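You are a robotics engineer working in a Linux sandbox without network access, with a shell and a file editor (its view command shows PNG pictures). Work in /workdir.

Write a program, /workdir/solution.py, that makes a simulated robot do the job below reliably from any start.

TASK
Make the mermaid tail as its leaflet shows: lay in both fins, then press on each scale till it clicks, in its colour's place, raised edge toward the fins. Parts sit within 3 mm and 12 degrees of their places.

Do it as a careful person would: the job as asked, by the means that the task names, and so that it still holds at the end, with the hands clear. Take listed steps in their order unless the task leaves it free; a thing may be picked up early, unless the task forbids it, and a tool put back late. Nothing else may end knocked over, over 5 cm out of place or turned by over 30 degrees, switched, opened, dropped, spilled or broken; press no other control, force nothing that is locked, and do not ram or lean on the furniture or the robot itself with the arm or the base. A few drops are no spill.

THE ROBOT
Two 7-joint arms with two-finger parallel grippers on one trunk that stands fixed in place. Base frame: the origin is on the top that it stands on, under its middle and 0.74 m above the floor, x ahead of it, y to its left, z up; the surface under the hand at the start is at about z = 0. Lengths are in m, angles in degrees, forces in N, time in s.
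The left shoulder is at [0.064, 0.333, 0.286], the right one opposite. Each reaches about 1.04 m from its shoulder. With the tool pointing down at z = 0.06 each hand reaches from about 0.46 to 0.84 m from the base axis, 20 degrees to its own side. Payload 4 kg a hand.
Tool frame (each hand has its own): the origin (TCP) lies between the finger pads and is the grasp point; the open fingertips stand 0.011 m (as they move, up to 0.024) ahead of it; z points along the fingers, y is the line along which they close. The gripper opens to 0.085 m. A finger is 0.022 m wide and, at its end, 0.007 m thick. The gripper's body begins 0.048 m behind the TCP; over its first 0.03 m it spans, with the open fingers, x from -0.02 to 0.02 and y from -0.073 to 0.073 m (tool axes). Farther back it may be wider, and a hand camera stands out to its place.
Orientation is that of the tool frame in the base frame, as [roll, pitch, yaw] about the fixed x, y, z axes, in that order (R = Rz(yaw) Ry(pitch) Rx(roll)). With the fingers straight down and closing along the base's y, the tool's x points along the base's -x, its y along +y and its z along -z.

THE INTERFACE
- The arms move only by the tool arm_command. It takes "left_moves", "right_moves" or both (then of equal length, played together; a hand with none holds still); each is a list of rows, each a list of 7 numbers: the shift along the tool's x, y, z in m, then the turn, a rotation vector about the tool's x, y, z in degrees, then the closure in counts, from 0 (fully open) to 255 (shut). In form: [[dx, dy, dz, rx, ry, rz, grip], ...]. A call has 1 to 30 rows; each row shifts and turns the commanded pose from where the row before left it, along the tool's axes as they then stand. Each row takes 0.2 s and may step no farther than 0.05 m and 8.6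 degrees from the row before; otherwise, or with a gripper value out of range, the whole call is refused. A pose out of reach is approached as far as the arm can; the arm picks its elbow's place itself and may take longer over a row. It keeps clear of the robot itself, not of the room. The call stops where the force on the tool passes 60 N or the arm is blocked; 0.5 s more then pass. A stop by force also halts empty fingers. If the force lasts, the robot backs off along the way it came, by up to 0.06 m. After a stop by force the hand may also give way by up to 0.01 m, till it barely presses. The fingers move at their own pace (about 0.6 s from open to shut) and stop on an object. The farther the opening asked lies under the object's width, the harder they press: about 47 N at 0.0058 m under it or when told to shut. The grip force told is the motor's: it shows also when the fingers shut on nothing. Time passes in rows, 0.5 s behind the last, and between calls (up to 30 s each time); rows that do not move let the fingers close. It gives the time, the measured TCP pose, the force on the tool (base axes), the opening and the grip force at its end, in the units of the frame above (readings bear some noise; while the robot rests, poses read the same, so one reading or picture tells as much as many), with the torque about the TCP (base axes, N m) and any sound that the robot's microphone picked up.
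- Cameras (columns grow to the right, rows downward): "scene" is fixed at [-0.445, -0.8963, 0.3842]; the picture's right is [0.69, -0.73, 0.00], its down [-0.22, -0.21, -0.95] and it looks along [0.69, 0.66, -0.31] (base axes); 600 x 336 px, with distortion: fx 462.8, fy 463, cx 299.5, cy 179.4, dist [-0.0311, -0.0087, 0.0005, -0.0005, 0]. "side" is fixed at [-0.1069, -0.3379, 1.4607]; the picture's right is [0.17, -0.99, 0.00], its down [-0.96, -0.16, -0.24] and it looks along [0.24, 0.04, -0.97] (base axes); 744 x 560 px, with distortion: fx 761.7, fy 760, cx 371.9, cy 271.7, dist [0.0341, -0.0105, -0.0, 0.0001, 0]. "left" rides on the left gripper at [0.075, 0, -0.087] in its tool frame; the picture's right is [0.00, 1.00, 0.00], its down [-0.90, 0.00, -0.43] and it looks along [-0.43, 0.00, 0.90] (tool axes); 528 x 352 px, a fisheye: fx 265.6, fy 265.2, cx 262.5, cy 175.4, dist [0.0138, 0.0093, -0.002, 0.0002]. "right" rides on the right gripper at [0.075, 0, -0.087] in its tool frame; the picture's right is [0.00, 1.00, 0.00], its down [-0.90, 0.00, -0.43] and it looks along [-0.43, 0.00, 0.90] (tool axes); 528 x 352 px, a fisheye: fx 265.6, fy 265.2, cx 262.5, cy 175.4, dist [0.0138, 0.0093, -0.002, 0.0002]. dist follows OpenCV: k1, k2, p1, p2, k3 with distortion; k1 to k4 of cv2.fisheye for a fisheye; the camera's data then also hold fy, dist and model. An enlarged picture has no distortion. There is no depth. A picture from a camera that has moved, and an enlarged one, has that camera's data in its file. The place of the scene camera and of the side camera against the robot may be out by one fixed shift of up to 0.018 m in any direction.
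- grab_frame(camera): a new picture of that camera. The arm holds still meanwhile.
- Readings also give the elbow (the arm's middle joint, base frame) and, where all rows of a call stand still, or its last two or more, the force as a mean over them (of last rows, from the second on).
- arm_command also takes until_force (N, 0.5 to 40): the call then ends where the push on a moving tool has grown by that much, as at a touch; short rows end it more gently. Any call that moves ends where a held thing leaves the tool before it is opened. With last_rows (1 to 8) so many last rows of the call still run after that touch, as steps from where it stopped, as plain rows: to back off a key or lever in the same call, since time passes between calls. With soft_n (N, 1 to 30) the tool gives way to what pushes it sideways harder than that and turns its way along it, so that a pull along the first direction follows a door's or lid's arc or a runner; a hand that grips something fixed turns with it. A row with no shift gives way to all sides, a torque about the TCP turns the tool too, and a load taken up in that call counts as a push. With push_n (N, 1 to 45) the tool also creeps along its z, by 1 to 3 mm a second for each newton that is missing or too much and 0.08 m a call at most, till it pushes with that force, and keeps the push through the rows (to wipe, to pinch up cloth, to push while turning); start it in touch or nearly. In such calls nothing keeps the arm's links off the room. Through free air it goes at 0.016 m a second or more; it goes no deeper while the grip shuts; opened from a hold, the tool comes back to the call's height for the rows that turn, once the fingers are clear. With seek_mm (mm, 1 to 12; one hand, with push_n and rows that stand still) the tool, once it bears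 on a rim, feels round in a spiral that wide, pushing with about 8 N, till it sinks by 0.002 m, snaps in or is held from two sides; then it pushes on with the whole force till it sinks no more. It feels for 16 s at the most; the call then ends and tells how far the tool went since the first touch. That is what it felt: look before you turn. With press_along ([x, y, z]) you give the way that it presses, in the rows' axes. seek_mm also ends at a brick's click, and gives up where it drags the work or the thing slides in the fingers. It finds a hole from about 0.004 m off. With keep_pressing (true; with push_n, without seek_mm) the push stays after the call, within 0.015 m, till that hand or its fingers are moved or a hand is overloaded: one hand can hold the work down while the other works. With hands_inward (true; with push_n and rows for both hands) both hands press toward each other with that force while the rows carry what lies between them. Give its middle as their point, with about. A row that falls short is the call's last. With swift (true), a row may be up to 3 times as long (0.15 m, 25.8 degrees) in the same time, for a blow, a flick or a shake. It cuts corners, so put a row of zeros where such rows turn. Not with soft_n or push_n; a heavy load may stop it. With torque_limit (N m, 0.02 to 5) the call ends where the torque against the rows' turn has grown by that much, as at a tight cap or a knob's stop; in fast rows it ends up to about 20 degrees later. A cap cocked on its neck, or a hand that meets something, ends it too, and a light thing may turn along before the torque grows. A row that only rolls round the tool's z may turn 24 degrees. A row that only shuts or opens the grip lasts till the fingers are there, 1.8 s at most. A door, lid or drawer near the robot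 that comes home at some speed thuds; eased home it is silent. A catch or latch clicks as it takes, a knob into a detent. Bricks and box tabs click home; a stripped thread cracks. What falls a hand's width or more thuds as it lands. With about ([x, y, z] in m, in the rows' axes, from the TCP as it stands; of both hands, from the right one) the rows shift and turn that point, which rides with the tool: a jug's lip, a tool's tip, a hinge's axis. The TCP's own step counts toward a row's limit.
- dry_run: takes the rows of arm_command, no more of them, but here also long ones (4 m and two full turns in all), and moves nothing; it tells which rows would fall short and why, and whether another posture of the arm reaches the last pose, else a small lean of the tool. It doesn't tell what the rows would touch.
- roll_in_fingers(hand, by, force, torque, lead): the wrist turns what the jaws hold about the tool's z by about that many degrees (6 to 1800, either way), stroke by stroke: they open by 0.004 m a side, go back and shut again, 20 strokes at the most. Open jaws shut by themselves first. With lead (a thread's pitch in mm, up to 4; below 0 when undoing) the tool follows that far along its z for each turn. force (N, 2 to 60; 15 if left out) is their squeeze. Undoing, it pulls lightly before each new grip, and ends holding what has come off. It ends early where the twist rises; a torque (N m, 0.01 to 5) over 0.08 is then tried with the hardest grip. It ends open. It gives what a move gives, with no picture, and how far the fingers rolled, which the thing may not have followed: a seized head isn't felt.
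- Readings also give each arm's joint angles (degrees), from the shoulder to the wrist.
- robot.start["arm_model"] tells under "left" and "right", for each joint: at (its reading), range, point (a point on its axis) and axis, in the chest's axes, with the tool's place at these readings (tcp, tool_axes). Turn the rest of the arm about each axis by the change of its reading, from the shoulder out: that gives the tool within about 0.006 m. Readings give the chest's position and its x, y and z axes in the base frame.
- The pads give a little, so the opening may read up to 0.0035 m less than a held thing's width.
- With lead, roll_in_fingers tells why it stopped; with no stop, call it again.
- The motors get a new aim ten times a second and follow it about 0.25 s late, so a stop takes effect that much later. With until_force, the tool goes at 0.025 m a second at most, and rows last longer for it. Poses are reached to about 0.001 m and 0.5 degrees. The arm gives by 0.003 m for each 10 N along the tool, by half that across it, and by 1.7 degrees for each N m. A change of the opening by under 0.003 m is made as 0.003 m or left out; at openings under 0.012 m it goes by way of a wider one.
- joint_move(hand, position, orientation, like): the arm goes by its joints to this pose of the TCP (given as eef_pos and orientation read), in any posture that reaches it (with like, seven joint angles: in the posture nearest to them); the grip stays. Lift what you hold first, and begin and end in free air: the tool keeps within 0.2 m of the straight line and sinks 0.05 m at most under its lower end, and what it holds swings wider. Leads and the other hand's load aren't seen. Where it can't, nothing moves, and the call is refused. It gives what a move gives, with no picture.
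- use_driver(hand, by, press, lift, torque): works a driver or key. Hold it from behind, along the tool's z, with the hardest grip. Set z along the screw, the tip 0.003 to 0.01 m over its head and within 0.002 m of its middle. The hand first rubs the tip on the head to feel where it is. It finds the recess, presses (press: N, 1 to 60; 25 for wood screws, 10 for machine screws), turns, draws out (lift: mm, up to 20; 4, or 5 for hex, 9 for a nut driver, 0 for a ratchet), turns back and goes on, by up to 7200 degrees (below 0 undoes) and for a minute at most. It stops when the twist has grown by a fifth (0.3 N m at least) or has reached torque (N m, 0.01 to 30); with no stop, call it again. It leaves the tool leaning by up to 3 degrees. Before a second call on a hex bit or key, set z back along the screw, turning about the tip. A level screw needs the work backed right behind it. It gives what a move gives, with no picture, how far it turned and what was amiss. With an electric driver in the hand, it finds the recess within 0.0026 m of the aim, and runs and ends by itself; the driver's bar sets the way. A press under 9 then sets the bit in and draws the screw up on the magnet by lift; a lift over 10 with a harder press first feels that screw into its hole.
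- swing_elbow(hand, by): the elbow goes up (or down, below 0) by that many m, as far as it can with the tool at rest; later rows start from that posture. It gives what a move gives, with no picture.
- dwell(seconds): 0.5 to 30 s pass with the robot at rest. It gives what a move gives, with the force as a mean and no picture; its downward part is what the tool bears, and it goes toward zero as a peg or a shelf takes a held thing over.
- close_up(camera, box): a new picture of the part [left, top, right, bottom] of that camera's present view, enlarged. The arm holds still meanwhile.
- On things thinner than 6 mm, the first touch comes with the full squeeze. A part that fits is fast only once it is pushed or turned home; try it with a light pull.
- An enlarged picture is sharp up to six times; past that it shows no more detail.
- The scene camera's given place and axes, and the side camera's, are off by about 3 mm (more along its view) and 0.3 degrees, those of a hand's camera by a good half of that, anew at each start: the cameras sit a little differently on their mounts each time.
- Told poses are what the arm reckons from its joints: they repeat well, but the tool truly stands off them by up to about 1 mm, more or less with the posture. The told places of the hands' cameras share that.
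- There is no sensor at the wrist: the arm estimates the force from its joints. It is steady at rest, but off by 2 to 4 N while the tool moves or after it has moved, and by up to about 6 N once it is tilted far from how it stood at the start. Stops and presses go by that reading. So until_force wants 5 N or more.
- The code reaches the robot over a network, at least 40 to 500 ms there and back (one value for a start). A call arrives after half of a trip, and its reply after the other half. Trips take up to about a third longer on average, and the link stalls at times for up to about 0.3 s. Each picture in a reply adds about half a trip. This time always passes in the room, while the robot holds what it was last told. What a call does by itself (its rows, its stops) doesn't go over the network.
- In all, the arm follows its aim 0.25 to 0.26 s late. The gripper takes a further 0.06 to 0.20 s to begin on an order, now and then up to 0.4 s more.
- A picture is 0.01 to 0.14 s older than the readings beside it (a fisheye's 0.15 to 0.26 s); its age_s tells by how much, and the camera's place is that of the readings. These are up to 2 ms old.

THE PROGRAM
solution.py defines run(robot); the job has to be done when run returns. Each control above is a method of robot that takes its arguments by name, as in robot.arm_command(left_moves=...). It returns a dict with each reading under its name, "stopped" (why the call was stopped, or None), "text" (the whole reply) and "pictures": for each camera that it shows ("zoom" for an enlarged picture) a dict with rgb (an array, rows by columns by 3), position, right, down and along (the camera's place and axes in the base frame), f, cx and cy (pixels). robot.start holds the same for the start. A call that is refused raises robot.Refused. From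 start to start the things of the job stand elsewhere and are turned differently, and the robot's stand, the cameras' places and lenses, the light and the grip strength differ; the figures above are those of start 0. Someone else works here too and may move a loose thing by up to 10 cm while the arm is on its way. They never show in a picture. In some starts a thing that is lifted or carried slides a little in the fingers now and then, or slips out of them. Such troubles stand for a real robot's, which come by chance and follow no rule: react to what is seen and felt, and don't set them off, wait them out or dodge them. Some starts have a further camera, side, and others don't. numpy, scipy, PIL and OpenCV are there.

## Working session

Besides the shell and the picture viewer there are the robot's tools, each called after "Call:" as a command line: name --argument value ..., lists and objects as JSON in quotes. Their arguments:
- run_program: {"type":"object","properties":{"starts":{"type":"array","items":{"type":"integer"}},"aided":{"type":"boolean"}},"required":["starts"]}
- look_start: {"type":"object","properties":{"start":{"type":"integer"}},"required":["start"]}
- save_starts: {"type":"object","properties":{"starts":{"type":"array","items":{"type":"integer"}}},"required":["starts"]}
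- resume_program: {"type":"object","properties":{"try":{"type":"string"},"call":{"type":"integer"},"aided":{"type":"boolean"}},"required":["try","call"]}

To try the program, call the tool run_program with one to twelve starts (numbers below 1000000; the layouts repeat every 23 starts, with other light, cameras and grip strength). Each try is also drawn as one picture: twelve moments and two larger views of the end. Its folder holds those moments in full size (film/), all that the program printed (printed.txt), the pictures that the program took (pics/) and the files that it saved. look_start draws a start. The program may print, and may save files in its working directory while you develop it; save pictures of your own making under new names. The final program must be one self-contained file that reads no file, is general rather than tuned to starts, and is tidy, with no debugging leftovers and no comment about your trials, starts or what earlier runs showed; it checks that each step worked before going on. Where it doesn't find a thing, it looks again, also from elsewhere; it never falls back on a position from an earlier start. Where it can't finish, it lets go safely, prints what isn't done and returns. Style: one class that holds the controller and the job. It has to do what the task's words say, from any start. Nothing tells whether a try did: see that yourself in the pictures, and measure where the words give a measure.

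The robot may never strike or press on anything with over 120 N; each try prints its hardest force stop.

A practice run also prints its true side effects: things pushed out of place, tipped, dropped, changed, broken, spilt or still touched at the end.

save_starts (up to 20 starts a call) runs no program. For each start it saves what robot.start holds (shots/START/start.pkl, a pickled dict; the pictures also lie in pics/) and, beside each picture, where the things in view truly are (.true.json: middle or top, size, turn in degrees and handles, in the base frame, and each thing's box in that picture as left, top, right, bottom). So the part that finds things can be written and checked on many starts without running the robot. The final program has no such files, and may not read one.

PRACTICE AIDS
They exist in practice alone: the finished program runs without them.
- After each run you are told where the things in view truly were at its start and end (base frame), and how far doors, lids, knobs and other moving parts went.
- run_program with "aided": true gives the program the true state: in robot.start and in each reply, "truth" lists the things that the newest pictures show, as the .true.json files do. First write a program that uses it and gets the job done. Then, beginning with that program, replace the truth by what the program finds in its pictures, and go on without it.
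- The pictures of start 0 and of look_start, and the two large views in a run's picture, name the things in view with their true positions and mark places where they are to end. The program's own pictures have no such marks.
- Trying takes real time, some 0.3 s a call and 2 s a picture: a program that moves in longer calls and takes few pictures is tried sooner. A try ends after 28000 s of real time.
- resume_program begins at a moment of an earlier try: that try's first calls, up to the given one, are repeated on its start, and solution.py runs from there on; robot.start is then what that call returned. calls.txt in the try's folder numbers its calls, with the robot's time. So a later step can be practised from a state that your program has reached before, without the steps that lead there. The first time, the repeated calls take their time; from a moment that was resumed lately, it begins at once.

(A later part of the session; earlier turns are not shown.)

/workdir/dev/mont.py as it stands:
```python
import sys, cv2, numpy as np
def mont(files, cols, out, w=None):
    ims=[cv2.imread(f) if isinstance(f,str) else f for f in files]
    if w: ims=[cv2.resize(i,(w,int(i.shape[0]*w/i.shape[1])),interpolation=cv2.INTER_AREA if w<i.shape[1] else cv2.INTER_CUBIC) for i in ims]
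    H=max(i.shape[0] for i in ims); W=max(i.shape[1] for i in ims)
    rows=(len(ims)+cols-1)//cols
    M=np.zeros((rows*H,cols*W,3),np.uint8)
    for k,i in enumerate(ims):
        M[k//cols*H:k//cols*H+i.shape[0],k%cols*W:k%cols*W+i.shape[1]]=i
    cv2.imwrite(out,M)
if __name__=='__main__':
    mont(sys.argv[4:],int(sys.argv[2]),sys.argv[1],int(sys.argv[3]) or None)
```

```bash
cd /workdir && sed -n 1,420p src/5_job.py
```

```text
# -------------------------------------------------------------------------------------- The job

OPEN = 0.085
ROOM = 0.01  # how much wider than a part the fingers open
LEAST_GAP = 0.0015
RELAY_COST = 400
STRAY = ("pink", "purple", "white", "other")


class MermaidTail:
    """Drives both arms, keeps track of what lies where, and fills the form's places in turn."""

    def __init__(self, robot):
        self.robot, self.state = robot, robot.start
        chest = np.array(self.state["chest position"])
        self.arms = {hand: arm_geometry(self.state["arm_model"][hand], chest) for hand in HANDS}
        self.lens = {hand: self.state["pictures"][hand] for hand in HANDS}
        self.mount = {}
        for hand, lens in self.lens.items():
            axes = Rotation.from_matrix(np.c_[lens["right"], lens["down"], lens["along"]]).as_matrix()
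            self.mount[hand] = inv(self.tool(hand)) @ pose(axes, lens["position"])
        self.aim = {hand: self.tool(hand) for hand in HANDS}
        self.opening = dict.fromkeys(HANDS, OPEN)
        self.grey, self.parked, self.clicked = {}, set(), False
        self.form, self.boards, self.leaflet = None, [], shift(0.5)
        self.stray = np.zeros(CELLS.shape[:2], int)  # 1 + index into STRAY where something unexplained shows
        self.loose, self.laid, self.mishaps, self.held = [], [], [], None

    # ------------------------------------------------------------------------------ Moving

    def tool(self, hand):
        axes = Rotation.from_euler("xyz", self.state[hand + "_orientation"], degrees=True).as_matrix()
        return pose(axes, self.state[hand + "_eef_pos"])

    def joints(self, hand):
        return np.array(self.state[hand + "_joint angles"])

    def call(self, control, **arguments):
        """Runs a control and listens for a click. Tells whether it ran to its end."""
        self.state = control(**arguments)
        sounds = [line for line in self.state["text"].splitlines() if line.startswith("heard")]
        self.clicked |= any("snap" in line or "click" in line for line in sounds)
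        return not self.state["stopped"]

    def move(self, hand, *legs, **options):
        """Moves straight through the legs, each a pose and a row length. Tells whether it got to the end."""
        closure = round(np.clip((0.0852 - self.opening[hand]) / 0.000334, 0, 255))
        rows = []
        for goal, step in legs:
            change = inv(self.aim[hand]) @ goal
            spin = Rotation.from_matrix(change[:3, :3]).as_rotvec()
            count = int(max(length(origin(change)) / step, np.degrees(length(spin)) / 6)) + 1
            for axes in Rotation.from_rotvec(np.outer(np.arange(count) / count, spin)).as_matrix():
                rows.append(np.r_[origin(change) @ axes / count, np.degrees(spin / count)].tolist() + [closure])
            self.aim[hand] = goal
        for first in range(0, len(rows), 30):
            if not self.call(self.robot.arm_command, **{hand + "_moves": rows[first:first + 30]}, **options):
                self.aim[hand] = self.tool(hand)
                return False
        return True

    def set_opening(self, hand, width):
        if width != self.opening[hand]:
            self.opening[hand] = width
            self.move(hand, (self.aim[hand], 1))

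    def back_off(self, hand, lift=0.0):
        """Lifts the hand straight up by so much, then draws it back along the fingers."""
        start = self.aim[hand]
        return self.move(hand, (shift(z=lift) @ start, 0.005), (backed_off(start), 0.015))

    def landmarks(self, hand):
        """The tall obstacles for a hand."""
        other = HANDS[hand == "left"]
        return np.r_[POLE, placed_balls(self.leaflet, LEAFLET.solid), arm_balls(self.arms[other], self.joints(other)),
                     arm_balls(self.arms[hand], self.joints(hand))[:12]]

    def route(self, hand, goal):
        """Postures that lead to the goal clear of everything, if need be with the arm drawn in; None if there are none."""
        arm, start = self.arms[hand], self.joints(hand)
        drawn_in = postures(arm, shift(arm.shoulder[0] + 0.33, arm.shoulder[1], 0.24) @ DOWN)[0]
        first, last = (np.r_[joints[0], drawn_in[1:6], joints[6]] for joints in (start, goal))
        obstacles = self.landmarks(hand)
        for stops in ([goal], [first, goal], [last, goal], [first, last, goal]):
            path = [np.linspace(a, b, int(np.abs(b - a).max() / 4) + 2) for a, b in zip([start] + stops, stops)]
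            tools = forward(arm, np.concatenate(path))[2]
            gaps, heights = clearance(tools, self.opening[hand], obstacles), tools[:, 2, 3]
            if (gaps.min() > min(0.03 if self.held else 0.02, *(0.8 * gaps[[0, -1]]))
                    and heights.min() > min(TRAVEL_HEIGHT, heights[0]) - 0.012):
                return stops
        return None

    def travel(self, hand, goal):
        """Goes by the joints to a posture. Tells whether it got there."""
        self.parked.discard(hand)
        for joints in self.route(hand, goal) or ():
            T = forward(self.arms[hand], joints)[2]
            orientation = Rotation.from_matrix(T[:3, :3]).as_euler("xyz", degrees=True)
            try:
                arrived = self.call(self.robot.joint_move, hand=hand, position=origin(T).tolist(),
                                    orientation=orientation.tolist(), like=joints.tolist())
            except self.robot.Refused:
                return False
            self.aim[hand] = T if arrived else self.tool(hand)
            if not arrived or joints is goal:
                return arrived
        return False

    def park(self, hand):
        """Takes a hand out of the way, high up and to its own side."""
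        arm = self.arms[hand]
        for bearing in (65, 50, 80):
            T = shift(*arm.shoulder[:2]) @ turn("z", bearing * np.sign(arm.shoulder[1])) @ shift(0.38, 0, 0.33) @ DOWN
            if hand in self.parked or self.travel(hand, np.r_[postures(arm, T)[0, :6], self.joints(hand)[6]]):
                self.parked.add(hand)
                return

    def make_way_for(self, hand):
        self.park(HANDS[hand == "left"])

    # ----------------------------------------------------------------------------- Looking

    def snap(self, hand, point, radius):
        """An enlarged picture of what lies within the radius of a point, with the robot masked out."""
        self.call(self.robot.dwell, seconds=0.5)
        lens, tool = self.lens[hand], self.tool(hand)
        camera = tool @ self.mount[hand]
        ahead = place(inv(camera), point)[0]
        size, half = np.array(lens["rgb"].shape[1::-1]), lens["f"] * min(np.arctan(radius / length(ahead)), 0.62)
        middle = [lens["cx"], lens["cy"]] + unit(ahead[:2]) * lens["f"] * np.radians(angle_between(ahead, UP))
        middle = np.clip(middle, half, size - half)
        picture = self.robot.close_up(camera=hand, box=np.r_[middle - half, middle + half].tolist())["pictures"]["zoom"]
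        view = Record(rgb=picture["rgb"], f=picture["f"], centre=np.array([picture["cx"], picture["cy"]]), hand=hand,
                      tool=tool, camera=camera, distance=length(ahead), hidden=np.zeros(picture["rgb"].shape[:2], np.uint8))
        for corners in box_corners(hand_boxes(self.state[hand + "_width"])[:4]):
            for side in (1, -1):
                hide(view, place(tool, corners * [1, side, 1]), 3)
        ring = place(turn("z", np.arange(0, 360, 30)), np.array([[1.0, 0, 0]]))[:, 0] @ camera[:3, :3].T
        for *centre, size in np.r_[POLE, *(arm_balls(self.arms[h], self.joints(h))[:30 if h == hand else 48] for h in HANDS)]:
            hide(view, centre + ring * size * 1.1)
        if hand in self.grey:
            classify(view, self.grey[hand])
        return view

    def look(self, hand, point, distance, radius, slant=25, away_from=(), across=()):
        """Takes the camera to a clear view of a point, and the picture; None if there is no such view.

        It is best `slant` off the vertical, from another side than the places in `away_from`, with the
        picture's rows square to the directions in `across`.
        """
        self.make_way_for(hand)
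        arm, obstacles = self.arms[hand], self.landmarks(hand)
        around, off = every(np.arange(0, 360, 30), [0, 12, 25, 38])
        eyes = shift(*point) @ turn("z", around) @ turn("y", off) @ shift(z=distance)
        sight = place(eyes, np.outer(np.linspace(-0.9, 0, 10), distance * UP))
        free = (length(sight[:, :, None] - obstacles[:, :3]) - obstacles[:, 3]).min((1, 2))
        cost = 3 * np.abs(off - slant) + 4000 * np.maximum(0.035 - free, 0)
        for other in away_from:
            cost += 4 * np.maximum(48 - angle_between(origin(eyes) - point, other - point), 0)
        cameras = eyes[:, None] @ turn("z", np.arange(0, 360, 30)) @ DOWN @ turn("x", -12 if radius < 0.15 else -5)
        cost = cost[:, None] + sum(70 * np.abs(cameras[..., :3, 0] @ direction) for direction in across)
        tools = cameras @ inv(self.mount[hand])
        joints = postures(arm, tools)
        cost = cost[..., None] + strain(arm, joints) + 0.15 * np.nan_to_num(np.abs(joints - self.joints(hand)).max(-1))
        refusals = 0
        for i in zip(*np.unravel_index(np.argsort(cost, None)[:min(np.isfinite(cost).sum(), 600)], cost.shape)):
            if tools[i[:2]][2, 3] > TRAVEL_HEIGHT and clearance(tools[i[:2]], OPEN, obstacles) > 0.03:
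                if self.travel(hand, joints[i]):
                    return self.snap(hand, point, radius)
                refusals += 1
                if refusals > 5:
                    break
        return None

    @staticmethod
    def hand_near(point):
        return HANDS[int(point[1] < 0)]

    def survey(self, x):
        """Pictures of the whole table from above, taken along a line this far ahead."""
        views = []
        for hand in sorted(HANDS, key=lambda name: name in self.parked):
            self.set_opening(hand, OPEN)
            spots = [np.array([x, y * np.sign(self.arms[hand].shoulder[1]), 0]) for y in (0.1, 0.32, 0.54, 0.74)]
            taken = [(self.look(hand, spot, 0.43, 1, slant=0, across=[np.array([0, 1, 0])]), spot) for spot in spots]
            taken = [(view, spot) for view, spot in taken if view]
            if not taken:
                raise RuntimeError(f"the {hand} hand cannot get above the table")
            if hand not in self.grey:
                seen = np.concatenate([read(tones(view.rgb), project(view, CELLS))[apart(CELLS, spot) < 0.25]
                                       for view, spot in taken[:2]])
                self.grey[hand] = np.median(seen[(length(seen[:, :2]) < 0.13) & (seen[:, 2] > 4.3)], 0)
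                for view, _ in taken:
                    classify(view, self.grey[hand])
            views += [view for view, _ in taken]
        return views

    def find_fixtures(self, views):
        """Finds the leaflet, the boards and the form. Tells whether the form was there."""
        leaflet = locate_leaflet(views)
        if leaflet is not None:
            self.leaflet = leaflet
            for view in views:
                hide(view, place(leaflet, LEAFLET.hull), 5)
        wood, self.boards = from_above(views, "wood"), []
        while (board := locate(BOARD, "wood", views, wood, range(0, 90, 4))) is not None:
            self.boards.append(board)
            wood[apart(CELLS, origin(board)) < 0.12] = 0
        return self.find_form(views)

    def find_form(self, views):
        teal = from_above(views, "teal")
        if self.laid:
            teal += sum(from_above(views, colour) for colour in STRAY[:3])
        form = locate(FORM, "teal", views, teal, range(0, 360, 4))
        if form is not None:
            self.form = form
        return form is not None

    def calibrate_cameras(self):
        """Finds each hand camera's true mount from four views of the form."""
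        for hand in sorted(HANDS, key=lambda name: name in self.parked):
            for _ in range(3):
                views = []
                for distance in (0.33, 0.26, 0.33, 0.26):
                    view = self.look(hand, origin(self.form), distance, 0.2, away_from=[origin(v.camera) for v in views],
                                     across=[v.camera[:3, 0] for v in views[-1:]])
                    views += [view] if view else []
                if len(views) > 1 and (result := calibrate(views, self.form, self.mount[hand])):
                    self.form, self.mount[hand] = result
                    break
                self.find_form(views[-2:] or self.survey(0.33))

    def laid_parts(self):
        return [Record(kind=spot.kind, pose=self.form @ spot.foot @ SHAPES[spot.kind].rest) for spot in self.laid]

    def chart(self, views, centre, radius):
        """Notes the coloured patches within the radius that no known part explains."""
        for view in views:
            hide(view, place(self.leaflet, LEAFLET.hull), 5)
            for part in self.loose + self.laid_parts():
                for colour in {COLOURS[part.kind], "white"}:
                    paint(view, view.likely[colour], hull_points(SHAPES[part.kind], part.pose), 0, int(0.004 * view.f / view.distance))
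        likely = np.array([np.full(self.stray.shape, 0.45)] + [from_above(views, colour) for colour in STRAY])
        cells = np.isfinite(shows(views, "table", CELLS)).any(0) & (apart(CELLS, centre) < radius)
        self.stray[cells] = (likely.argmax(0) * (CELLS[..., 0] < self.leaflet[0, 3] + 0.13))[cells]

    def take_stock(self, views, centre, radius):
        """Brings the list of loose parts up to date within the radius."""
        for view in views:
            hide(view, place(self.leaflet, LEAFLET.hull), 3)
        near = [part for part in self.loose if apart(origin(part.pose), centre) < radius + 0.02]
        found = find_parts(views, centre, radius, near, self.laid_parts())
        for part in near:
            colour = shows(views, COLOURS[part.kind], place(part.pose, inner_points(SHAPES[part.kind]))[None])
            gone = np.isfinite(colour).mean() > 0.4 and mean_seen(colour, None) < 0.3
            if gone or apart(origin(part.pose), centre) < 0.03 or any(apart(origin(part.pose), origin(new.pose)) < 0.018
                                                                       and new.kind == part.kind for new in found):
                self.forget(part)
        self.loose += [self.settled(part) for part in found]
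        self.chart(views, centre, radius + 0.03)

    def forget(self, part):
        self.loose = [other for other in self.loose if other is not part]

    def settled(self, part):
        """The part, set exactly level and down if it is seen to stand on the table or a board."""
        foot = foot_of(part)
        for height in (0, BOARD.top):
            if abs(foot[2, 3] - height) < 0.0022 and angle_between(foot[:3, 2], UP) < 3.5:
                rest = SHAPES[part.kind].rest
                part.pose = shift(*origin(part.pose)[:2], height) @ turn("z", heading(foot)) @ shift(-rest[0, 3]) @ rest
        return part

    def inspect(self, hand, point, radius=0.07, first=None):
        """Takes stock around a point from two sides."""
        first = first or self.look(hand, point, 0.25, radius + 0.035)
        second = first and self.look(hand, point, 0.25, radius + 0.035, away_from=[origin(first.camera)])
        if second:
            self.take_stock([first, second], point, radius)

    def missing(self):
        """How many parts are not accounted for."""
        kinds = [spot.kind for spot in FORM.places[len(self.laid):]]
        return sum(max(kinds.count(kind) - sum(part.kind == kind for part in self.loose), 0) for kind in SHAPES)

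    def explore(self):
        """Inspects the unexplained patches: all plain ones, and faint ones while parts are missing."""
        visited = np.zeros(self.stray.shape, bool)
        for least in (0.75, 0.35):
            for hand in sorted(HANDS, key=lambda name: name in self.parked):
                side = CELLS[..., 1] * self.arms[hand].shoulder[1] >= 0
                while least > 0.5 or self.missing():
                    cover = cv2.GaussianBlur(np.isin(self.stray, (1, 2, 3)).astype(np.float32), (0, 0), 2) * (side & ~visited)
                    peaks = (cover > least) & (cover == ndimage.maximum_filter(cover, 9))
                    if not peaks.any():
                        break
                    point = CELLS[peaks][apart(CELLS[peaks], origin(self.tool(hand))).argmin()] + 0.003 * UP
                    self.set_opening(hand, OPEN)
                    self.inspect(hand, point)
                    visited |= apart(CELLS, point) < 0.03

    def search_near(self, hand, point):
        """Looks for a part that is no longer where it was."""
        self.set_opening(hand, OPEN)
        point = point * [1, 1, 0]
        view = self.look(hand, point, 0.38, 1, slant=0)
        other = view and self.look(hand, point, 0.38, 1, slant=12, across=[view.camera[:3, 0]])
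        if other:
            self.chart([view, other], point, 0.25)
            self.explore()

    def search_everywhere(self, x):
        views = self.survey(x)
        if not self.find_fixtures(views):
            return False
        self.loose = []
        self.chart(views, np.zeros(3), 2)
        return True

    # ---------------------------------------------------------------------------- Planning

    def clutter(self, without=None):
        """Everything low on the table, as balls."""
        parts = [solid_of(part) for part in self.loose + self.laid_parts() if part is not without]
        patches = ndimage.binary_opening(self.stray > 0, np.ones((3, 3)))
        heights = np.where(self.stray[patches] == len(STRAY), 0.035, 0.02)
        return np.concatenate([placed_balls(self.form, FORM.solid), balls(np.c_[CELLS[patches][:, :2], heights], CELL),
                               *(placed_balls(board, BOARD.solid) for board in self.boards), *parts])

    def obstacles(self, hand, point, without=None):
        """What a hand that comes down at a point may meet; the other arm will have left its foot only."""
        low = self.clutter(without)
        feet = [arm_balls(self.arms[name], self.joints(name))[:12] for name in HANDS]
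        tall = np.concatenate([POLE, placed_balls(self.leaflet, LEAFLET.solid), *feet]) + [0, 0, 0, 0.003]
        return np.r_[low[apart(low, point) < 0.06], low[apart(low, point) < 0.15][::7], tall[apart(tall, point) < 0.35]]

    @staticmethod
    def gap(tool, width, obstacles):
        """The least gap to the obstacles while the hand comes down, grips a part of this width and leaves."""
        gap = clearance(tool, width + ROOM, obstacles)
        if gap > 0:
            way = np.array([shift(z=0.015) @ tool, tool @ shift(z=-0.03), backed_off(tool)])
            gap = min(gap, clearance(tool, width, obstacles), *clearance(way, width + ROOM, obstacles))
        return gap

    def tightness(self, tool, width, obstacles):
        gap = self.gap(tool, width, obstacles)
        return 25000 * max(0.005 - gap, 0) if gap > LEAST_GAP else np.inf

    def placing_costs(self, spot):
        """For each hand, the cost of putting a part into its place with each grasp."""
        shape = SHAPES[spot.kind]
        goal = self.form @ spot.foot @ shape.rest
        tools, costs = goal @ shape.grasps.tools, {}
        for hand in HANDS:
            obstacles = self.obstacles(hand, origin(goal))
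            costs[hand] = np.where(shape.grasps.direct, approaches(self.arms[hand], tools)[0], np.inf)
            for i in np.flatnonzero(np.isfinite(costs[hand])):
                costs[hand][i] += self.tightness(tools[i], shape.grasps.width[i], obstacles)
        return costs

    def resting_places(self, shape, onward):
        """Free level poses on the table for a part, and the cost of taking it on from each with the `onward` costs."""
        clutter = np.r_[self.clutter()[::3], self.landmarks("left"), self.landmarks("right")]
        clutter = clutter[clutter[:, 2] < 0.12].astype(np.float32)
        table = cv2.convexHull(np.r_[placed_balls(self.form, FORM.solid), self.used][:, :2].astype(np.float32))
        points = np.array([point for point in CELLS[::5, ::5].reshape(-1, 3)
                           if cv2.pointPolygonTest(table, tuple(point[:2]), True) > -0.01])
        free = np.array([(apart(clutter, point) - clutter[:, 3]).min() for point in points]) - length(shape.outline).max()
        chosen = []
        for i in np.argsort(-free):
            if free[i] > 0.006 and len(chosen) < 50 and (apart(points[chosen], points[i]) > 0.045).all():
                chosen.append(i)
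        i, yaw = every(np.array(chosen, int), np.arange(0, 360, 30))
        poses = shift(points[i, 0], points[i, 1]) @ turn("z", yaw) @ shape.rest
        cost = np.full(len(poses), np.inf)
        for hand in HANDS:
            total = onward[hand] + shape.grasps.cost
            for k in np.argsort(total)[:min(np.isfinite(total).sum(), 6)]:
                cost = np.minimum(cost, total[k] + approaches(self.arms[hand], poses @ shape.grasps.tools[k])[0])
        return Record(poses=poses, cost=cost + 5000 * np.maximum(0.035 - free[i], 0))

    def choose_rest(self, hand, grasp, width, rests, part):
        """The best of the resting places to which a hand can take a part, held by this grasp; None if none."""
        tools = rests.poses @ grasp
        cost = rests.cost + approaches(self.arms[hand], tools)[0] + 100 * apart(origin(tools), origin(part.pose))
        for i in np.argsort(cost)[:min(np.isfinite(cost).sum(), 12)]:
            if self.gap(tools[i], width, self.obstacles(hand, origin(tools[i]), part)) > LEAST_GAP:
                return rests.poses[i]
        return None

    def plan(self, parts, placing, direct):
        """The easiest way to take one of the parts, to its place if `direct` allows, else to a resting place."""
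        options, obstacles, rests, best = [], {}, None, None
        for n, part in enumerate(parts):
            grasps = SHAPES[part.kind].grasps
            tools = part.pose @ grasps.tools
            bother = 150 * (1 - part.score) + sum(40 + 80 * np.abs(tools[:, :3, 1] @ tool[:3, 1]) ** 4
                                                  for tool in self.mishaps if apart(origin(tool), origin(part.pose)) < 0.04)
            for hand in HANDS:
                cost, joints = approaches(self.arms[hand], tools)
                onward = np.minimum(placing[hand], RELAY_COST) if direct else RELAY_COST
                cost = cost + grasps.cost + bother + onward + 25 * (hand in self.parked)
                options += [(cost[i], n, hand, i, joints[i]) for i in np.flatnonzero(np.isfinite(cost))]
        for cost, n, hand, i, joints in sorted(options, key=lambda option: option[0]):
            if best and cost >= best.cost:
                break
            part, shape = parts[n], SHAPES[parts[n].kind]
            grasp, width = shape.grasps.tools[i], shape.grasps.width[i]
            if (n, hand) not in obstacles:
                obstacles[n, hand] = self.obstacles(hand, origin(part.pose), part)
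            cost += self.tightness(part.pose @ grasp, width, obstacles[n, hand])
            if cost < (best.cost if best else np.inf):
                straight = direct and placing[hand][i] < RELAY_COST
                if not straight:
                    rests = rests or self.resting_places(shape, placing)
                if straight or self.choose_rest(hand, grasp, width, rests, part) is not None:
                    best = Record(cost=cost, part=part, hand=hand, grasp=grasp, width=width, joints=joints,
                                  direct=straight, placing=placing)
```

```bash
cd /workdir && sed -n '421,$p' src/5_job.py; cat dev/debug.py dev/lib.py
```

```text
        return best

    def uncovered(self, parts):
        return [part for part in parts if not any(covers(other, part) for other in self.loose)]

    def next_move(self, spot):
        """What to take next for a place: a part for it, or else one that is in the way."""
        wanted = [part for part in self.loose if part.kind == spot.kind]
        plan = self.plan(self.uncovered(wanted), self.placing_costs(spot), True)
        if plan:
            return plan
        points = [origin(self.form @ spot.foot)] + [origin(part.pose) for part in wanted]
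        covering = [other for other in self.loose if any(covers(other, part) for part in wanted)]
        nearby = sorted(self.loose, key=lambda other: apart(np.array(points), origin(other.pose)).min())
        for other in self.uncovered(covering) + self.uncovered(nearby) + covering:
            if apart(np.array(points), origin(other.pose)).min() < 0.1:
                any_grasp = np.where(SHAPES[other.kind].grasps.direct, 0, np.inf)
                if plan := self.plan([other], dict.fromkeys(HANDS, any_grasp), False):
                    return plan
        return None

    # ---------------------------------------------------------------------------- Handling

    def holding(self):
        """Whether the fingers still hold the part."""
        if self.held and self.state[self.held.hand + "_width"] < self.held.width - 0.007:
            self.held = None
        return self.held is not None

    def pick(self, plan):
        """Looks at the part once more from above and takes it. Tells whether it is in the fingers."""
        hand, part = plan.hand, plan.part
        centre = origin(part.pose)
        self.make_way_for(hand)
        self.set_opening(hand, plan.width + ROOM)
        above = backed_off(part.pose @ plan.grasp)
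        first = self.look(hand, centre, 0.25, 0.1, away_from=[origin(above @ self.mount[hand])])
        if not first or not self.travel(hand, plan.joints):
            self.mishaps.append(above)
            return False
        self.take_stock([first, self.snap(hand, centre, 0.085)], centre, 0.06)
        part = next((other for other in self.loose if same_place(other, part)), None)
        if part is None:
            self.mishaps.append(plan.part.pose @ plan.grasp)
            if self.missing():
                self.search_near(hand, centre)
            return False
        tool = part.pose @ plan.grasp
        if (angle_between(tool[:3, 0], above[:3, 0]) > 10 or angle_between(tool[:3, 2], above[:3, 2]) > 10
                or self.gap(tool, plan.width, self.obstacles(hand, centre, part)) < LEAST_GAP - 0.001):
            return False
        self.move(hand, (tool @ shift(z=-0.025), 0.02))
        self.move(hand, (tool, 0.002), until_force=8)
        if length(origin(self.tool(hand)) - origin(tool)) < 0.003:
            self.set_opening(hand, plan.width - 0.012)
            if abs(self.state[hand + "_width"] - plan.width) < 0.003:
                self.held, plan.part = plan, part
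                self.forget(part)
                self.back_off(hand, 0.012)
                return True
            self.set_opening(hand, plan.width + ROOM)
        self.mishaps.append(tool)
        self.back_off(hand)
        self.inspect(hand, centre)
        return False

    def measure_hold(self):
        """Finds how the part really sits in the fingers. Tells whether it could be made out."""
        held = self.held
        T = self.tool(held.hand) @ inv(held.grasp)
        view = self.snap(held.hand, origin(T), length(SHAPES[held.part.kind].outline).max() + 0.012)
        T, kind = view.tool @ inv(held.grasp), held.part.kind
        poses, scores = judge(kind, T[None], [view], [0.004, 0.002, 0.001, 0.0007, 0.0007], [0.002, 0.002, 0.001] + [0.05] * 3)
        if scores[0] < 0.7:
            x, z, lean = every([-0.006, 0, 0.006], [0, 0.004], [-40, -20, 0, 20, 40])
            poses = view.tool @ shift(x, 0, z + fingertip(held.width)) @ turn("y", lean) @ shift(z=-fingertip(held.width)) @ inv(held.grasp)
            poses, scores = judge(kind, poses, [view], [0.006, 0.004, 0.002, 0.001, 0.0007], [0.004] * 3 + [0.2] * 3)
        if scores[0] > 0.6:
            held.grasp = inv(poses[0]) @ view.tool
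        return scores[0] > 0.6

    def follow_form(self, view):
        """Refits the form in a view. Tells whether it is about where it was."""
        for part in self.laid_parts() + ([Record(kind=self.held.part.kind, pose=view.tool @ inv(self.held.grasp))] if self.held else []):
            hide(view, hull_points(SHAPES[part.kind], part.pose), 3)
        result = fit(FORM, self.form[None], [view], "teal", [0.008, 0.004, 0.002, 0.0015], [0.005, 0.005, 1e-5, 1e-5, 1e-5, 0.03])
        if result.support[0] > 0.6:
            self.form = result.poses[0]
        return result.support[0] > 0.6

    def hover(self, goal):
        """Carries the part above a pose. Tells whether it is there and still held."""
        held = self.held
        cost, joints = approaches(self.arms[held.hand], (goal @ held.grasp)[None])
        arrived = np.isfinite(cost[0]) and self.travel(held.hand, joints[0])
        self.call(self.robot.dwell, seconds=0.5)
        return self.holding() and arrived

    def lower(self, goal):
        """Brings the part straight down to a pose. Gives how far above it the part stopped."""
        hand = self.held.hand
        tool = goal @ self.held.grasp
        self.move(hand, (shift(z=0.018) @ tool, 0.015), (shift(z=0.009) @ tool, 0.004), until_force=8)
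        if self.holding():
            self.move(hand, (shift(z=-0.001) @ tool, 0.001), until_force=7)
        return self.tool(hand)[2, 3] - tool[2, 3]

    def let_go(self, goal):
        """Opens the fingers, draws back and looks how the part lies."""
        held, self.held = self.held, None
        self.set_opening(held.hand, held.width + ROOM)
        self.back_off(held.hand)
        self.loose.append(Record(kind=held.part.kind, pose=goal, score=0))
        self.inspect(held.hand, origin(goal), 0.03, self.snap(held.hand, origin(goal), 0.06))

    def put_in(self, spot):
        """Sets the held part into its place. Tells whether it was left there."""
        held, rest = self.held, SHAPES[spot.kind].rest
        self.clicked = False
        for sideways in (0, 0, 0.0015, -0.0015, 0.003, -0.003):
            if not self.hover(self.form @ spot.foot @ rest):
                return False
            if not self.follow_form(self.snap(held.hand, origin(self.form @ spot.foot), 1)):
                self.find_form([self.look(held.hand, origin(self.form), 0.4, 1, slant=0)])
                continue
            if not self.measure_hold():
                return False
            goal = self.form @ spot.foot @ rest
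            tool = goal @ held.grasp
            if (angle_between(tool[:3, 2], self.tool(held.hand)[:3, 2]) > 15
                    or self.gap(tool, held.width, self.obstacles(held.hand, origin(goal))) < 0):
                return False
            if self.lower(shift(*(tool[:2, 0] * sideways)) @ goal) < (0.002 if spot.kind == "fin" else 0.0035) and self.holding():
                self.let_go(goal)
                return True
            self.back_off(held.hand, 0.01)
            if not self.holding():
                break
        return False

    def set_aside(self):
        """Stands the held part on a free spot of the table. Tells whether it was left there."""
        held = self.held
        for _ in range(4):
            rests = self.resting_places(SHAPES[held.part.kind], held.placing)
            goal = self.choose_rest(held.hand, held.grasp, held.width, rests, held.part)
            if goal is None:
                goal = held.part.pose
            if self.hover(goal):
                self.measure_hold()
                self.lower(goal)
                if self.holding():
                    self.let_go(goal)
                    return True
                self.back_off(held.hand)
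            if not self.holding():
                return False
        raise RuntimeError("there is no place to put a part down")

    def press(self, spot):
        """Presses a scale that sits on its peg with the shut fingertips. Tells whether it clicked."""
        closing, lean = every([0, 90, 180, 270], [0, -12, 12, -25, 25])
        top = self.form @ spot.foot @ pose(SCALE.rest[:3, :3], 0.017 * UP)
        tools = top @ turn("z", closing - 90) @ DOWN @ turn("y", lean) @ shift(0.011 * np.sign(lean), 0, -fingertip(0))
        options = []
        for hand in HANDS:
            cost, joints = approaches(self.arms[hand], tools)
            cost = cost + 8 * np.abs(lean) + 10 * (closing % 180 > 0) + 25 * (hand in self.parked)
            obstacles = self.obstacles(hand, origin(top), self.part_in(spot))
            options += [(cost[i] + 0.05 * np.abs(joints[i] - self.joints(hand)).max(), hand, tools[i], joints[i])
                        for i in np.flatnonzero(np.isfinite(cost)) if clearance(tools[i], 0, obstacles) > 0.001]
        for _, hand, tool, joints in sorted(options, key=lambda option: option[0])[:4]:
            self.make_way_for(hand)
            if self.travel(hand, joints):
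                self.set_opening(hand, 0)
                self.move(hand, (shift(z=0.008) @ tool, 0.02))
                idle = self.state[hand + "_ft_force"][2]
                for _ in range(12):
                    force = self.state[hand + "_ft_force"][2] - idle
                    if self.clicked or force > 51 or not self.move(hand, (shift(z=-np.clip((53 - force) / 4000, 0.001, 0.006)) @ self.aim[hand], 0.002)):
                        break
                self.move(hand, (shift(z=0.012) @ tool, 0.006), (backed_off(tool), 0.02))
                return self.clicked
        return False

    # ---------------------------------------------------------------------------- The work

    def part_in(self, spot):
        """The loose part that lies properly in a place, if any."""
        for part in self.loose:
            off = inv(self.form @ spot.foot) @ foot_of(part)
            if (part.kind == spot.kind and length(off[:2, 3]) < 0.0025 and abs(heading(off)) < 8
                    and off[2, 3] < (0.002 if spot.kind == "fin" else 0.004)
                    and angle_between(off[:3, 2], UP) < (3 if spot.kind == "fin" else 9)):
                return part
        return None

    def fill(self, spot):
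        """Works on one place until its part is in."""
        searches = iter((0.28, 0.4, 0.33))
        for _ in range(25):
            if part := self.part_in(spot):
                if spot.kind == "fin" or self.clicked or self.press(spot):
                    self.forget(part)
                    self.laid.append(spot)
                    self.clicked = False
                    return
                self.inspect(self.hand_near(origin(part.pose)), origin(part.pose))
            elif plan := self.next_move(spot):
                if self.pick(plan) and not (plan.direct and self.holding() and self.put_in(spot)):
                    if not (self.holding() and self.set_aside()):
                        self.search_near(plan.hand, origin(self.tool(plan.hand)))
            elif x := next(searches, None):
                self.search_everywhere(x)
                self.explore()
            else:
                break
        raise RuntimeError(f"the {spot.name} could not be put in")

    def work(self):
        if not any(self.search_everywhere(x) for x in (0.33, 0.27, 0.4)):
            raise RuntimeError("the form is not in sight")
        self.calibrate_cameras()
        self.explore()
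        self.used = np.concatenate([solid_of(part) for part in self.loose] + [placed_balls(board, BOARD.solid) for board in self.boards])
        for spot in FORM.places:
            self.fill(spot)

    def run(self):
        try:
            self.work()
        except (RuntimeError, self.robot.Refused) as reason:
            print(f"Stopped: {reason}. Not done:", ", ".join(spot.name for spot in FORM.places[len(self.laid):]))
        for hand in HANDS:
            self.park(hand)


def run(robot):
    MermaidTail(robot).run()


# ---- debugging wrapper (development only)
import pickle, functools, traceback, os
np.set_printoptions(precision=1, suppress=True, linewidth=200)
LOG = open('log.txt', 'w'); REC = []; T0 = time.time(); DEPTH = [0]
def log(*a): print(f'{time.time()-T0:5.0f}', ' ' * DEPTH[0], *a, file=LOG, flush=True)
def fp(T): return f"[{T[0,3]*1e3:.1f} {T[1,3]*1e3:.1f} {T[2,3]*1e3:.1f} y{heading(T):.1f} t{angle_between(T[:3,2],UP):.1f}]"
def fpart(p): return f"{p.kind}{fp(foot_of(p))}{p.score:.2f}"
def fd(T): return f"{origin(T)*1e3} {Rotation.from_matrix(T[:3,:3]).as_rotvec(degrees=True)}"
def world(j): return {k: pickle.loads(pickle.dumps(v)) for k, v in vars(j).items() if k not in ('robot', 'lens', 'state', 'ncall') and not callable(v)} | {'state': {k: v for k, v in j.state.items() if k not in ('pictures', 'text')}}
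class Debug(MermaidTail):
    ncall = 0
    def call(self, control, **k):
        try: ok = super().call(control, **k)
        except self.robot.Refused as e:
            log('REFUSED', e, k); raise
        self.ncall += 1
        extra = [l for l in self.state['text'].split('\n') if l and not l.startswith(('t:', 'left_', 'right_', 'chest', 'left joints', 'right joints'))]
        if extra or not ok: log('#', self.ncall, self.state['t'], self.state['stopped'], str(extra)[:300])
        return ok
    def snap(self, hand, point, radius):
        v = super().snap(hand, point, radius); self.ncall += 1
        v.id = len(REC); REC.append(dict(call=self.ncall, rgb=cv2.imencode('.png', v.rgb)[1], hidden=cv2.imencode('.png', v.hidden)[1], point=point, radius=radius, held=self.held and pickle.loads(pickle.dumps(self.held)), **{k: getattr(v, k) for k in ('f', 'centre', 'hand', 'tool', 'camera', 'distance')}))
        return v
    def travel(self, hand, goal):
        ok = super().travel(hand, goal)
        if not ok: log('TRAVEL FAILED', hand, self.joints(hand), goal)
        elif np.abs(self.joints(hand) - goal).max() > 15: log('odd posture', self.joints(hand), goal)
        return ok
    def find_fixtures(self, views):
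        ok = super().find_fixtures(views); log('fixtures', [v.id for v in views], ok and fp(self.form), 'leaflet', fp(self.leaflet), [fp(b) for b in self.boards]); return ok
    def calibrate_cameras(self):
        m = dict(self.mount); super().calibrate_cameras(); log('calibrated', fp(self.form), [fd(inv(m[h]) @ self.mount[h]) for h in HANDS], 'views to', len(REC))
    def take_stock(self, views, centre, radius):
        old = list(self.loose); t = time.time(); STOCK.append(dict(ids=[v.id for v in views], centre=centre, radius=radius, world=world(self)))
        super().take_stock(views, centre, radius)
        log('stock', len(STOCK) - 1, [v.id for v in views], centre * 1e3, f'{time.time()-t:.1f}s', *[fpart(p) for p in self.loose if not any(p is o for o in old)], 'missing', self.missing())
    def next_move(self, spot):
        t = time.time(); WORLDS.append((self.ncall, spot.name, world(self))); p = super().next_move(spot)
        log('== plan', len(WORLDS) - 1, 'call', self.ncall, spot.name, p and f"{p.hand} {fpart(p.part)} cost {p.cost:.0f} direct {p.direct} closing {heading(p.grasp @ turn('z', 90)):.0f} lean {angle_between(p.grasp[:3,2], -UP):.0f} slant {angle_between((p.part.pose@p.grasp)[:3,2], -UP):.0f}", f'{time.time()-t:.1f}s'); return p
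    def pick(self, plan):
        ok = super().pick(plan); log('pick', ok or 'FAILED', self.state[plan.hand + '_width']); return ok
    def measure_hold(self):
        g = self.held.grasp; ok = super().measure_hold(); log('hold', len(REC) - 1, ok or 'FAILED', fd(g @ inv(self.held.grasp))); return ok
    def follow_form(self, view):
        ok = super().follow_form(view); log('form', view.id, ok or 'FAILED', fp(self.form)); return ok
    def lower(self, goal):
        h = self.held; d = super().lower(goal); log('lower', f'{d*1e3:.1f}', 'err', (origin(self.tool(h.hand)) - origin(goal @ h.grasp))[:2] * 1e3, 'F', np.array(self.state[h.hand + '_ft_force'])); return d
    def let_go(self, goal):
        super().let_go(goal)
        for p in self.loose:
            if apart(origin(p.pose), origin(goal)) < 0.02: log('lies', fd(SHAPES[p.kind].rest @ inv(goal) @ foot_of(p)))
    def press(self, spot):
        self.peak = 0; ok = super().press(spot); log('press', ok or 'FAILED', f'{self.peak:.0f} N'); return ok
    def move(self, hand, *legs, **k):
        ok = super().move(hand, *legs, **k); self.peak = max(getattr(self, 'peak', 0), self.state[hand + '_ft_force'][2]); return ok
    def search_near(self, hand, point):
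        log('SEARCH NEAR', point * 1e3); super().search_near(hand, point)
    def fill(self, spot):
        if len(self.laid) >= LIMIT: raise RuntimeError('limit')
        super().fill(spot)
STOCK = []; WORLDS = []; LIMIT = 99
def run(robot):
    j = Debug(robot)
    try: j.run()
    except Exception: log(traceback.format_exc()); print('CRASH', traceback.format_exc()[-600:])
    pickle.dump(dict(views=REC, stock=STOCK, worlds=WORLDS, end=world(j)), open('rec.pkl', 'wb'))
    print('laid', len(j.laid), f'{time.time()-T0:.0f}s real')
import sys,pickle,glob,warnings
sys.path.insert(0,'/workdir/dev')
exec(''.join(open(f).read() for f in sorted(glob.glob('/workdir/src/[1-5]*.py'))))
from mont import mont
np.set_printoptions(precision=2,suppress=True,linewidth=190)
def fp(T): return f"[{T[0,3]*1e3:.1f} {T[1,3]*1e3:.1f} {T[2,3]*1e3:.1f} y{heading(T):.1f} t{angle_between(T[:3,2],UP):.1f}]"
def fpart(p): return f"{p.kind}{fp(foot_of(p))}{p.score:.2f}"
def fd(T): return f"{origin(T)*1e3} {Rotation.from_matrix(T[:3,:3]).as_rotvec(degrees=True)}"
def load(run): return pickle.load(open(glob.glob(f'/workdir/runs/{run}')[0]+'/rec.pkl','rb'))
def view(d,i,cls=True):
    v=Record(**d['views'][i]); v.rgb=cv2.imdecode(v.rgb,-1); v.hidden=cv2.imdecode(v.hidden,-1); v.id=i
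    if cls: classify(v,d['end']['grey'][v.hand])
    return v
def job(w):
    j=MermaidTail.__new__(MermaidTail); vars(j).update(pickle.loads(pickle.dumps(w))); return j
COL=dict(table=(90,90,90),white=(255,255,255),pink=(150,120,255),purple=(200,0,150),teal=(200,220,100),wood=(60,160,220),other=(0,0,255))
def labels(view):
    im=sum(view.likely[m][...,None]*np.array(COL[m]) for m in MATERIALS); im[view.hidden>0]*=0.3
    return im.astype(np.uint8)
def draw(view,items=(),im=None):
    im=view.rgb[:,:,::-1].copy() if im is None else im
    for it in items:
        shape,T,txt=it if isinstance(it,tuple) else (SHAPES[it.kind],it.pose,f"{getattr(it,'score',0):.2f}")
        if (place(inv(view.camera),origin(T))[0,2])<0.02: continue
        uv=project(view,place(T,level(shape.outline,shape.top)))
        cv2.polylines(im,[(np.clip(uv,-3e3,3e3)*16).astype(np.int32)],True,(0,255,0),1,cv2.LINE_AA,4)
        if txt: cv2.putText(im,txt,tuple(int(x) for x in np.clip(project(view,origin(T)[None])[0],-999,999)-[25,0]),0,0.6,(0,0,0),2)
    cv2.putText(im,str(view.id),(5,25),0,0.8,(0,255,255),2)
    return im
def show(ims,cols=4,w=400): mont(ims,cols,'/workdir/dev/m.png',w)
```

Call:
run_program --starts '[0]'

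```text
start 0: the program ran to its end; ended at 1430 s after 683 calls; force stops 0; side effects: none; picture: runs/015_start0/film.png
truly, at the start (base frame, m): tail form middle [0.305, -0.205, 0.01], turned -90.0 degrees; tail fin middle [0.533, 0.116, 0.005], turned 21.0 degrees; tail fin middle [0.47, -0.252, 0.005], turned 57.0 degrees; purple tail scale middle [0.46, -0.207, 0.011], turned 140.0 degrees; pink tail scale middle [0.208, -0.693, 0.01], turned 170.0 degrees; pink tail scale middle [0.246, 0.167, 0.022], turned -89.0 degrees; purple tail scale middle [0.162, 0.144, 0.01], turned 172.0 degrees; pink tail scale middle [0.275, -0.567, 0.022], turned 159.0 degrees; white tail scale middle [0.141, -0.604, 0.01], turned 99.0 degrees; pink tail scale middle [0.353, -0.686, 0.01], turned 60.0 degrees; purple tail scale middle [0.132, -0.408, 0.01], turned -59.0 degrees; pink tail scale middle [0.403, -0.003, 0.01], turned 106.0 degrees; pink tail scale middle [0.133, 0.053, 0.01], turned -168.0 degrees; purple tail scale middle [0.439, -0.609, 0.01], turned 57.0 degrees; white tail scale middle [0.189, -0.535, 0.01], turned 5.0 degrees; pink tail scale middle [0.161, -0.112, 0.01], turned -73.0 degrees
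truly, at the end (base frame, m): tail form middle [0.305, -0.205, 0.01], turned -90.0 degrees; tail fin middle [0.354, -0.311, 0.019], turned -48.0 degrees; tail fin middle [0.46, -0.24, 0.005], turned -121.0 degrees; purple tail scale middle [0.479, -0.359, 0.01], turned -90.0 degrees; pink tail scale middle [0.208, -0.693, 0.01], turned 170.0 degrees; pink tail scale middle [0.246, 0.167, 0.022], turned -89.0 degrees; purple tail scale middle [0.162, 0.144, 0.01], turned 172.0 degrees; pink tail scale middle [0.275, -0.567, 0.022], turned 159.0 degrees; white tail scale middle [0.141, -0.604, 0.01], turned 99.0 degrees; pink tail scale middle [0.353, -0.686, 0.01], turned 60.0 degrees; purple tail scale middle [0.132, -0.408, 0.01], turned -59.0 degrees; pink tail scale middle [0.403, -0.003, 0.01], turned 106.0 degrees; pink tail scale middle [0.133, 0.053, 0.01], turned -168.0 degrees; purple tail scale middle [0.439, -0.609, 0.01], turned 57.0 degrees; white tail scale middle [0.189, -0.535, 0.01], turned 5.0 degrees; pink tail scale middle [0.161, -0.112, 0.01], turned -73.0 degrees
Stopped: the fin 1 could not be put in. Not done: fin 1, fin 2, purple scale 1 of row 1, white scale 1 of row 2, white scale 2 of row 2, white scale 1 of row 3, pink scale 2 of row 3, white scale 3 of row 3, purple scale 1 of row 4, pink scale 2 of row 4, pink scale 3 of row 4, purple scale 4 of row 4, pink scale 1 of row 5, white scale 2 of row 5, pink scale 3 of row 5, purple scale 1 of row 6, pink scale 2 of row 6, pink scale 3 of row 6, purple scale 4 of row 6
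laid 0 1032s real
```

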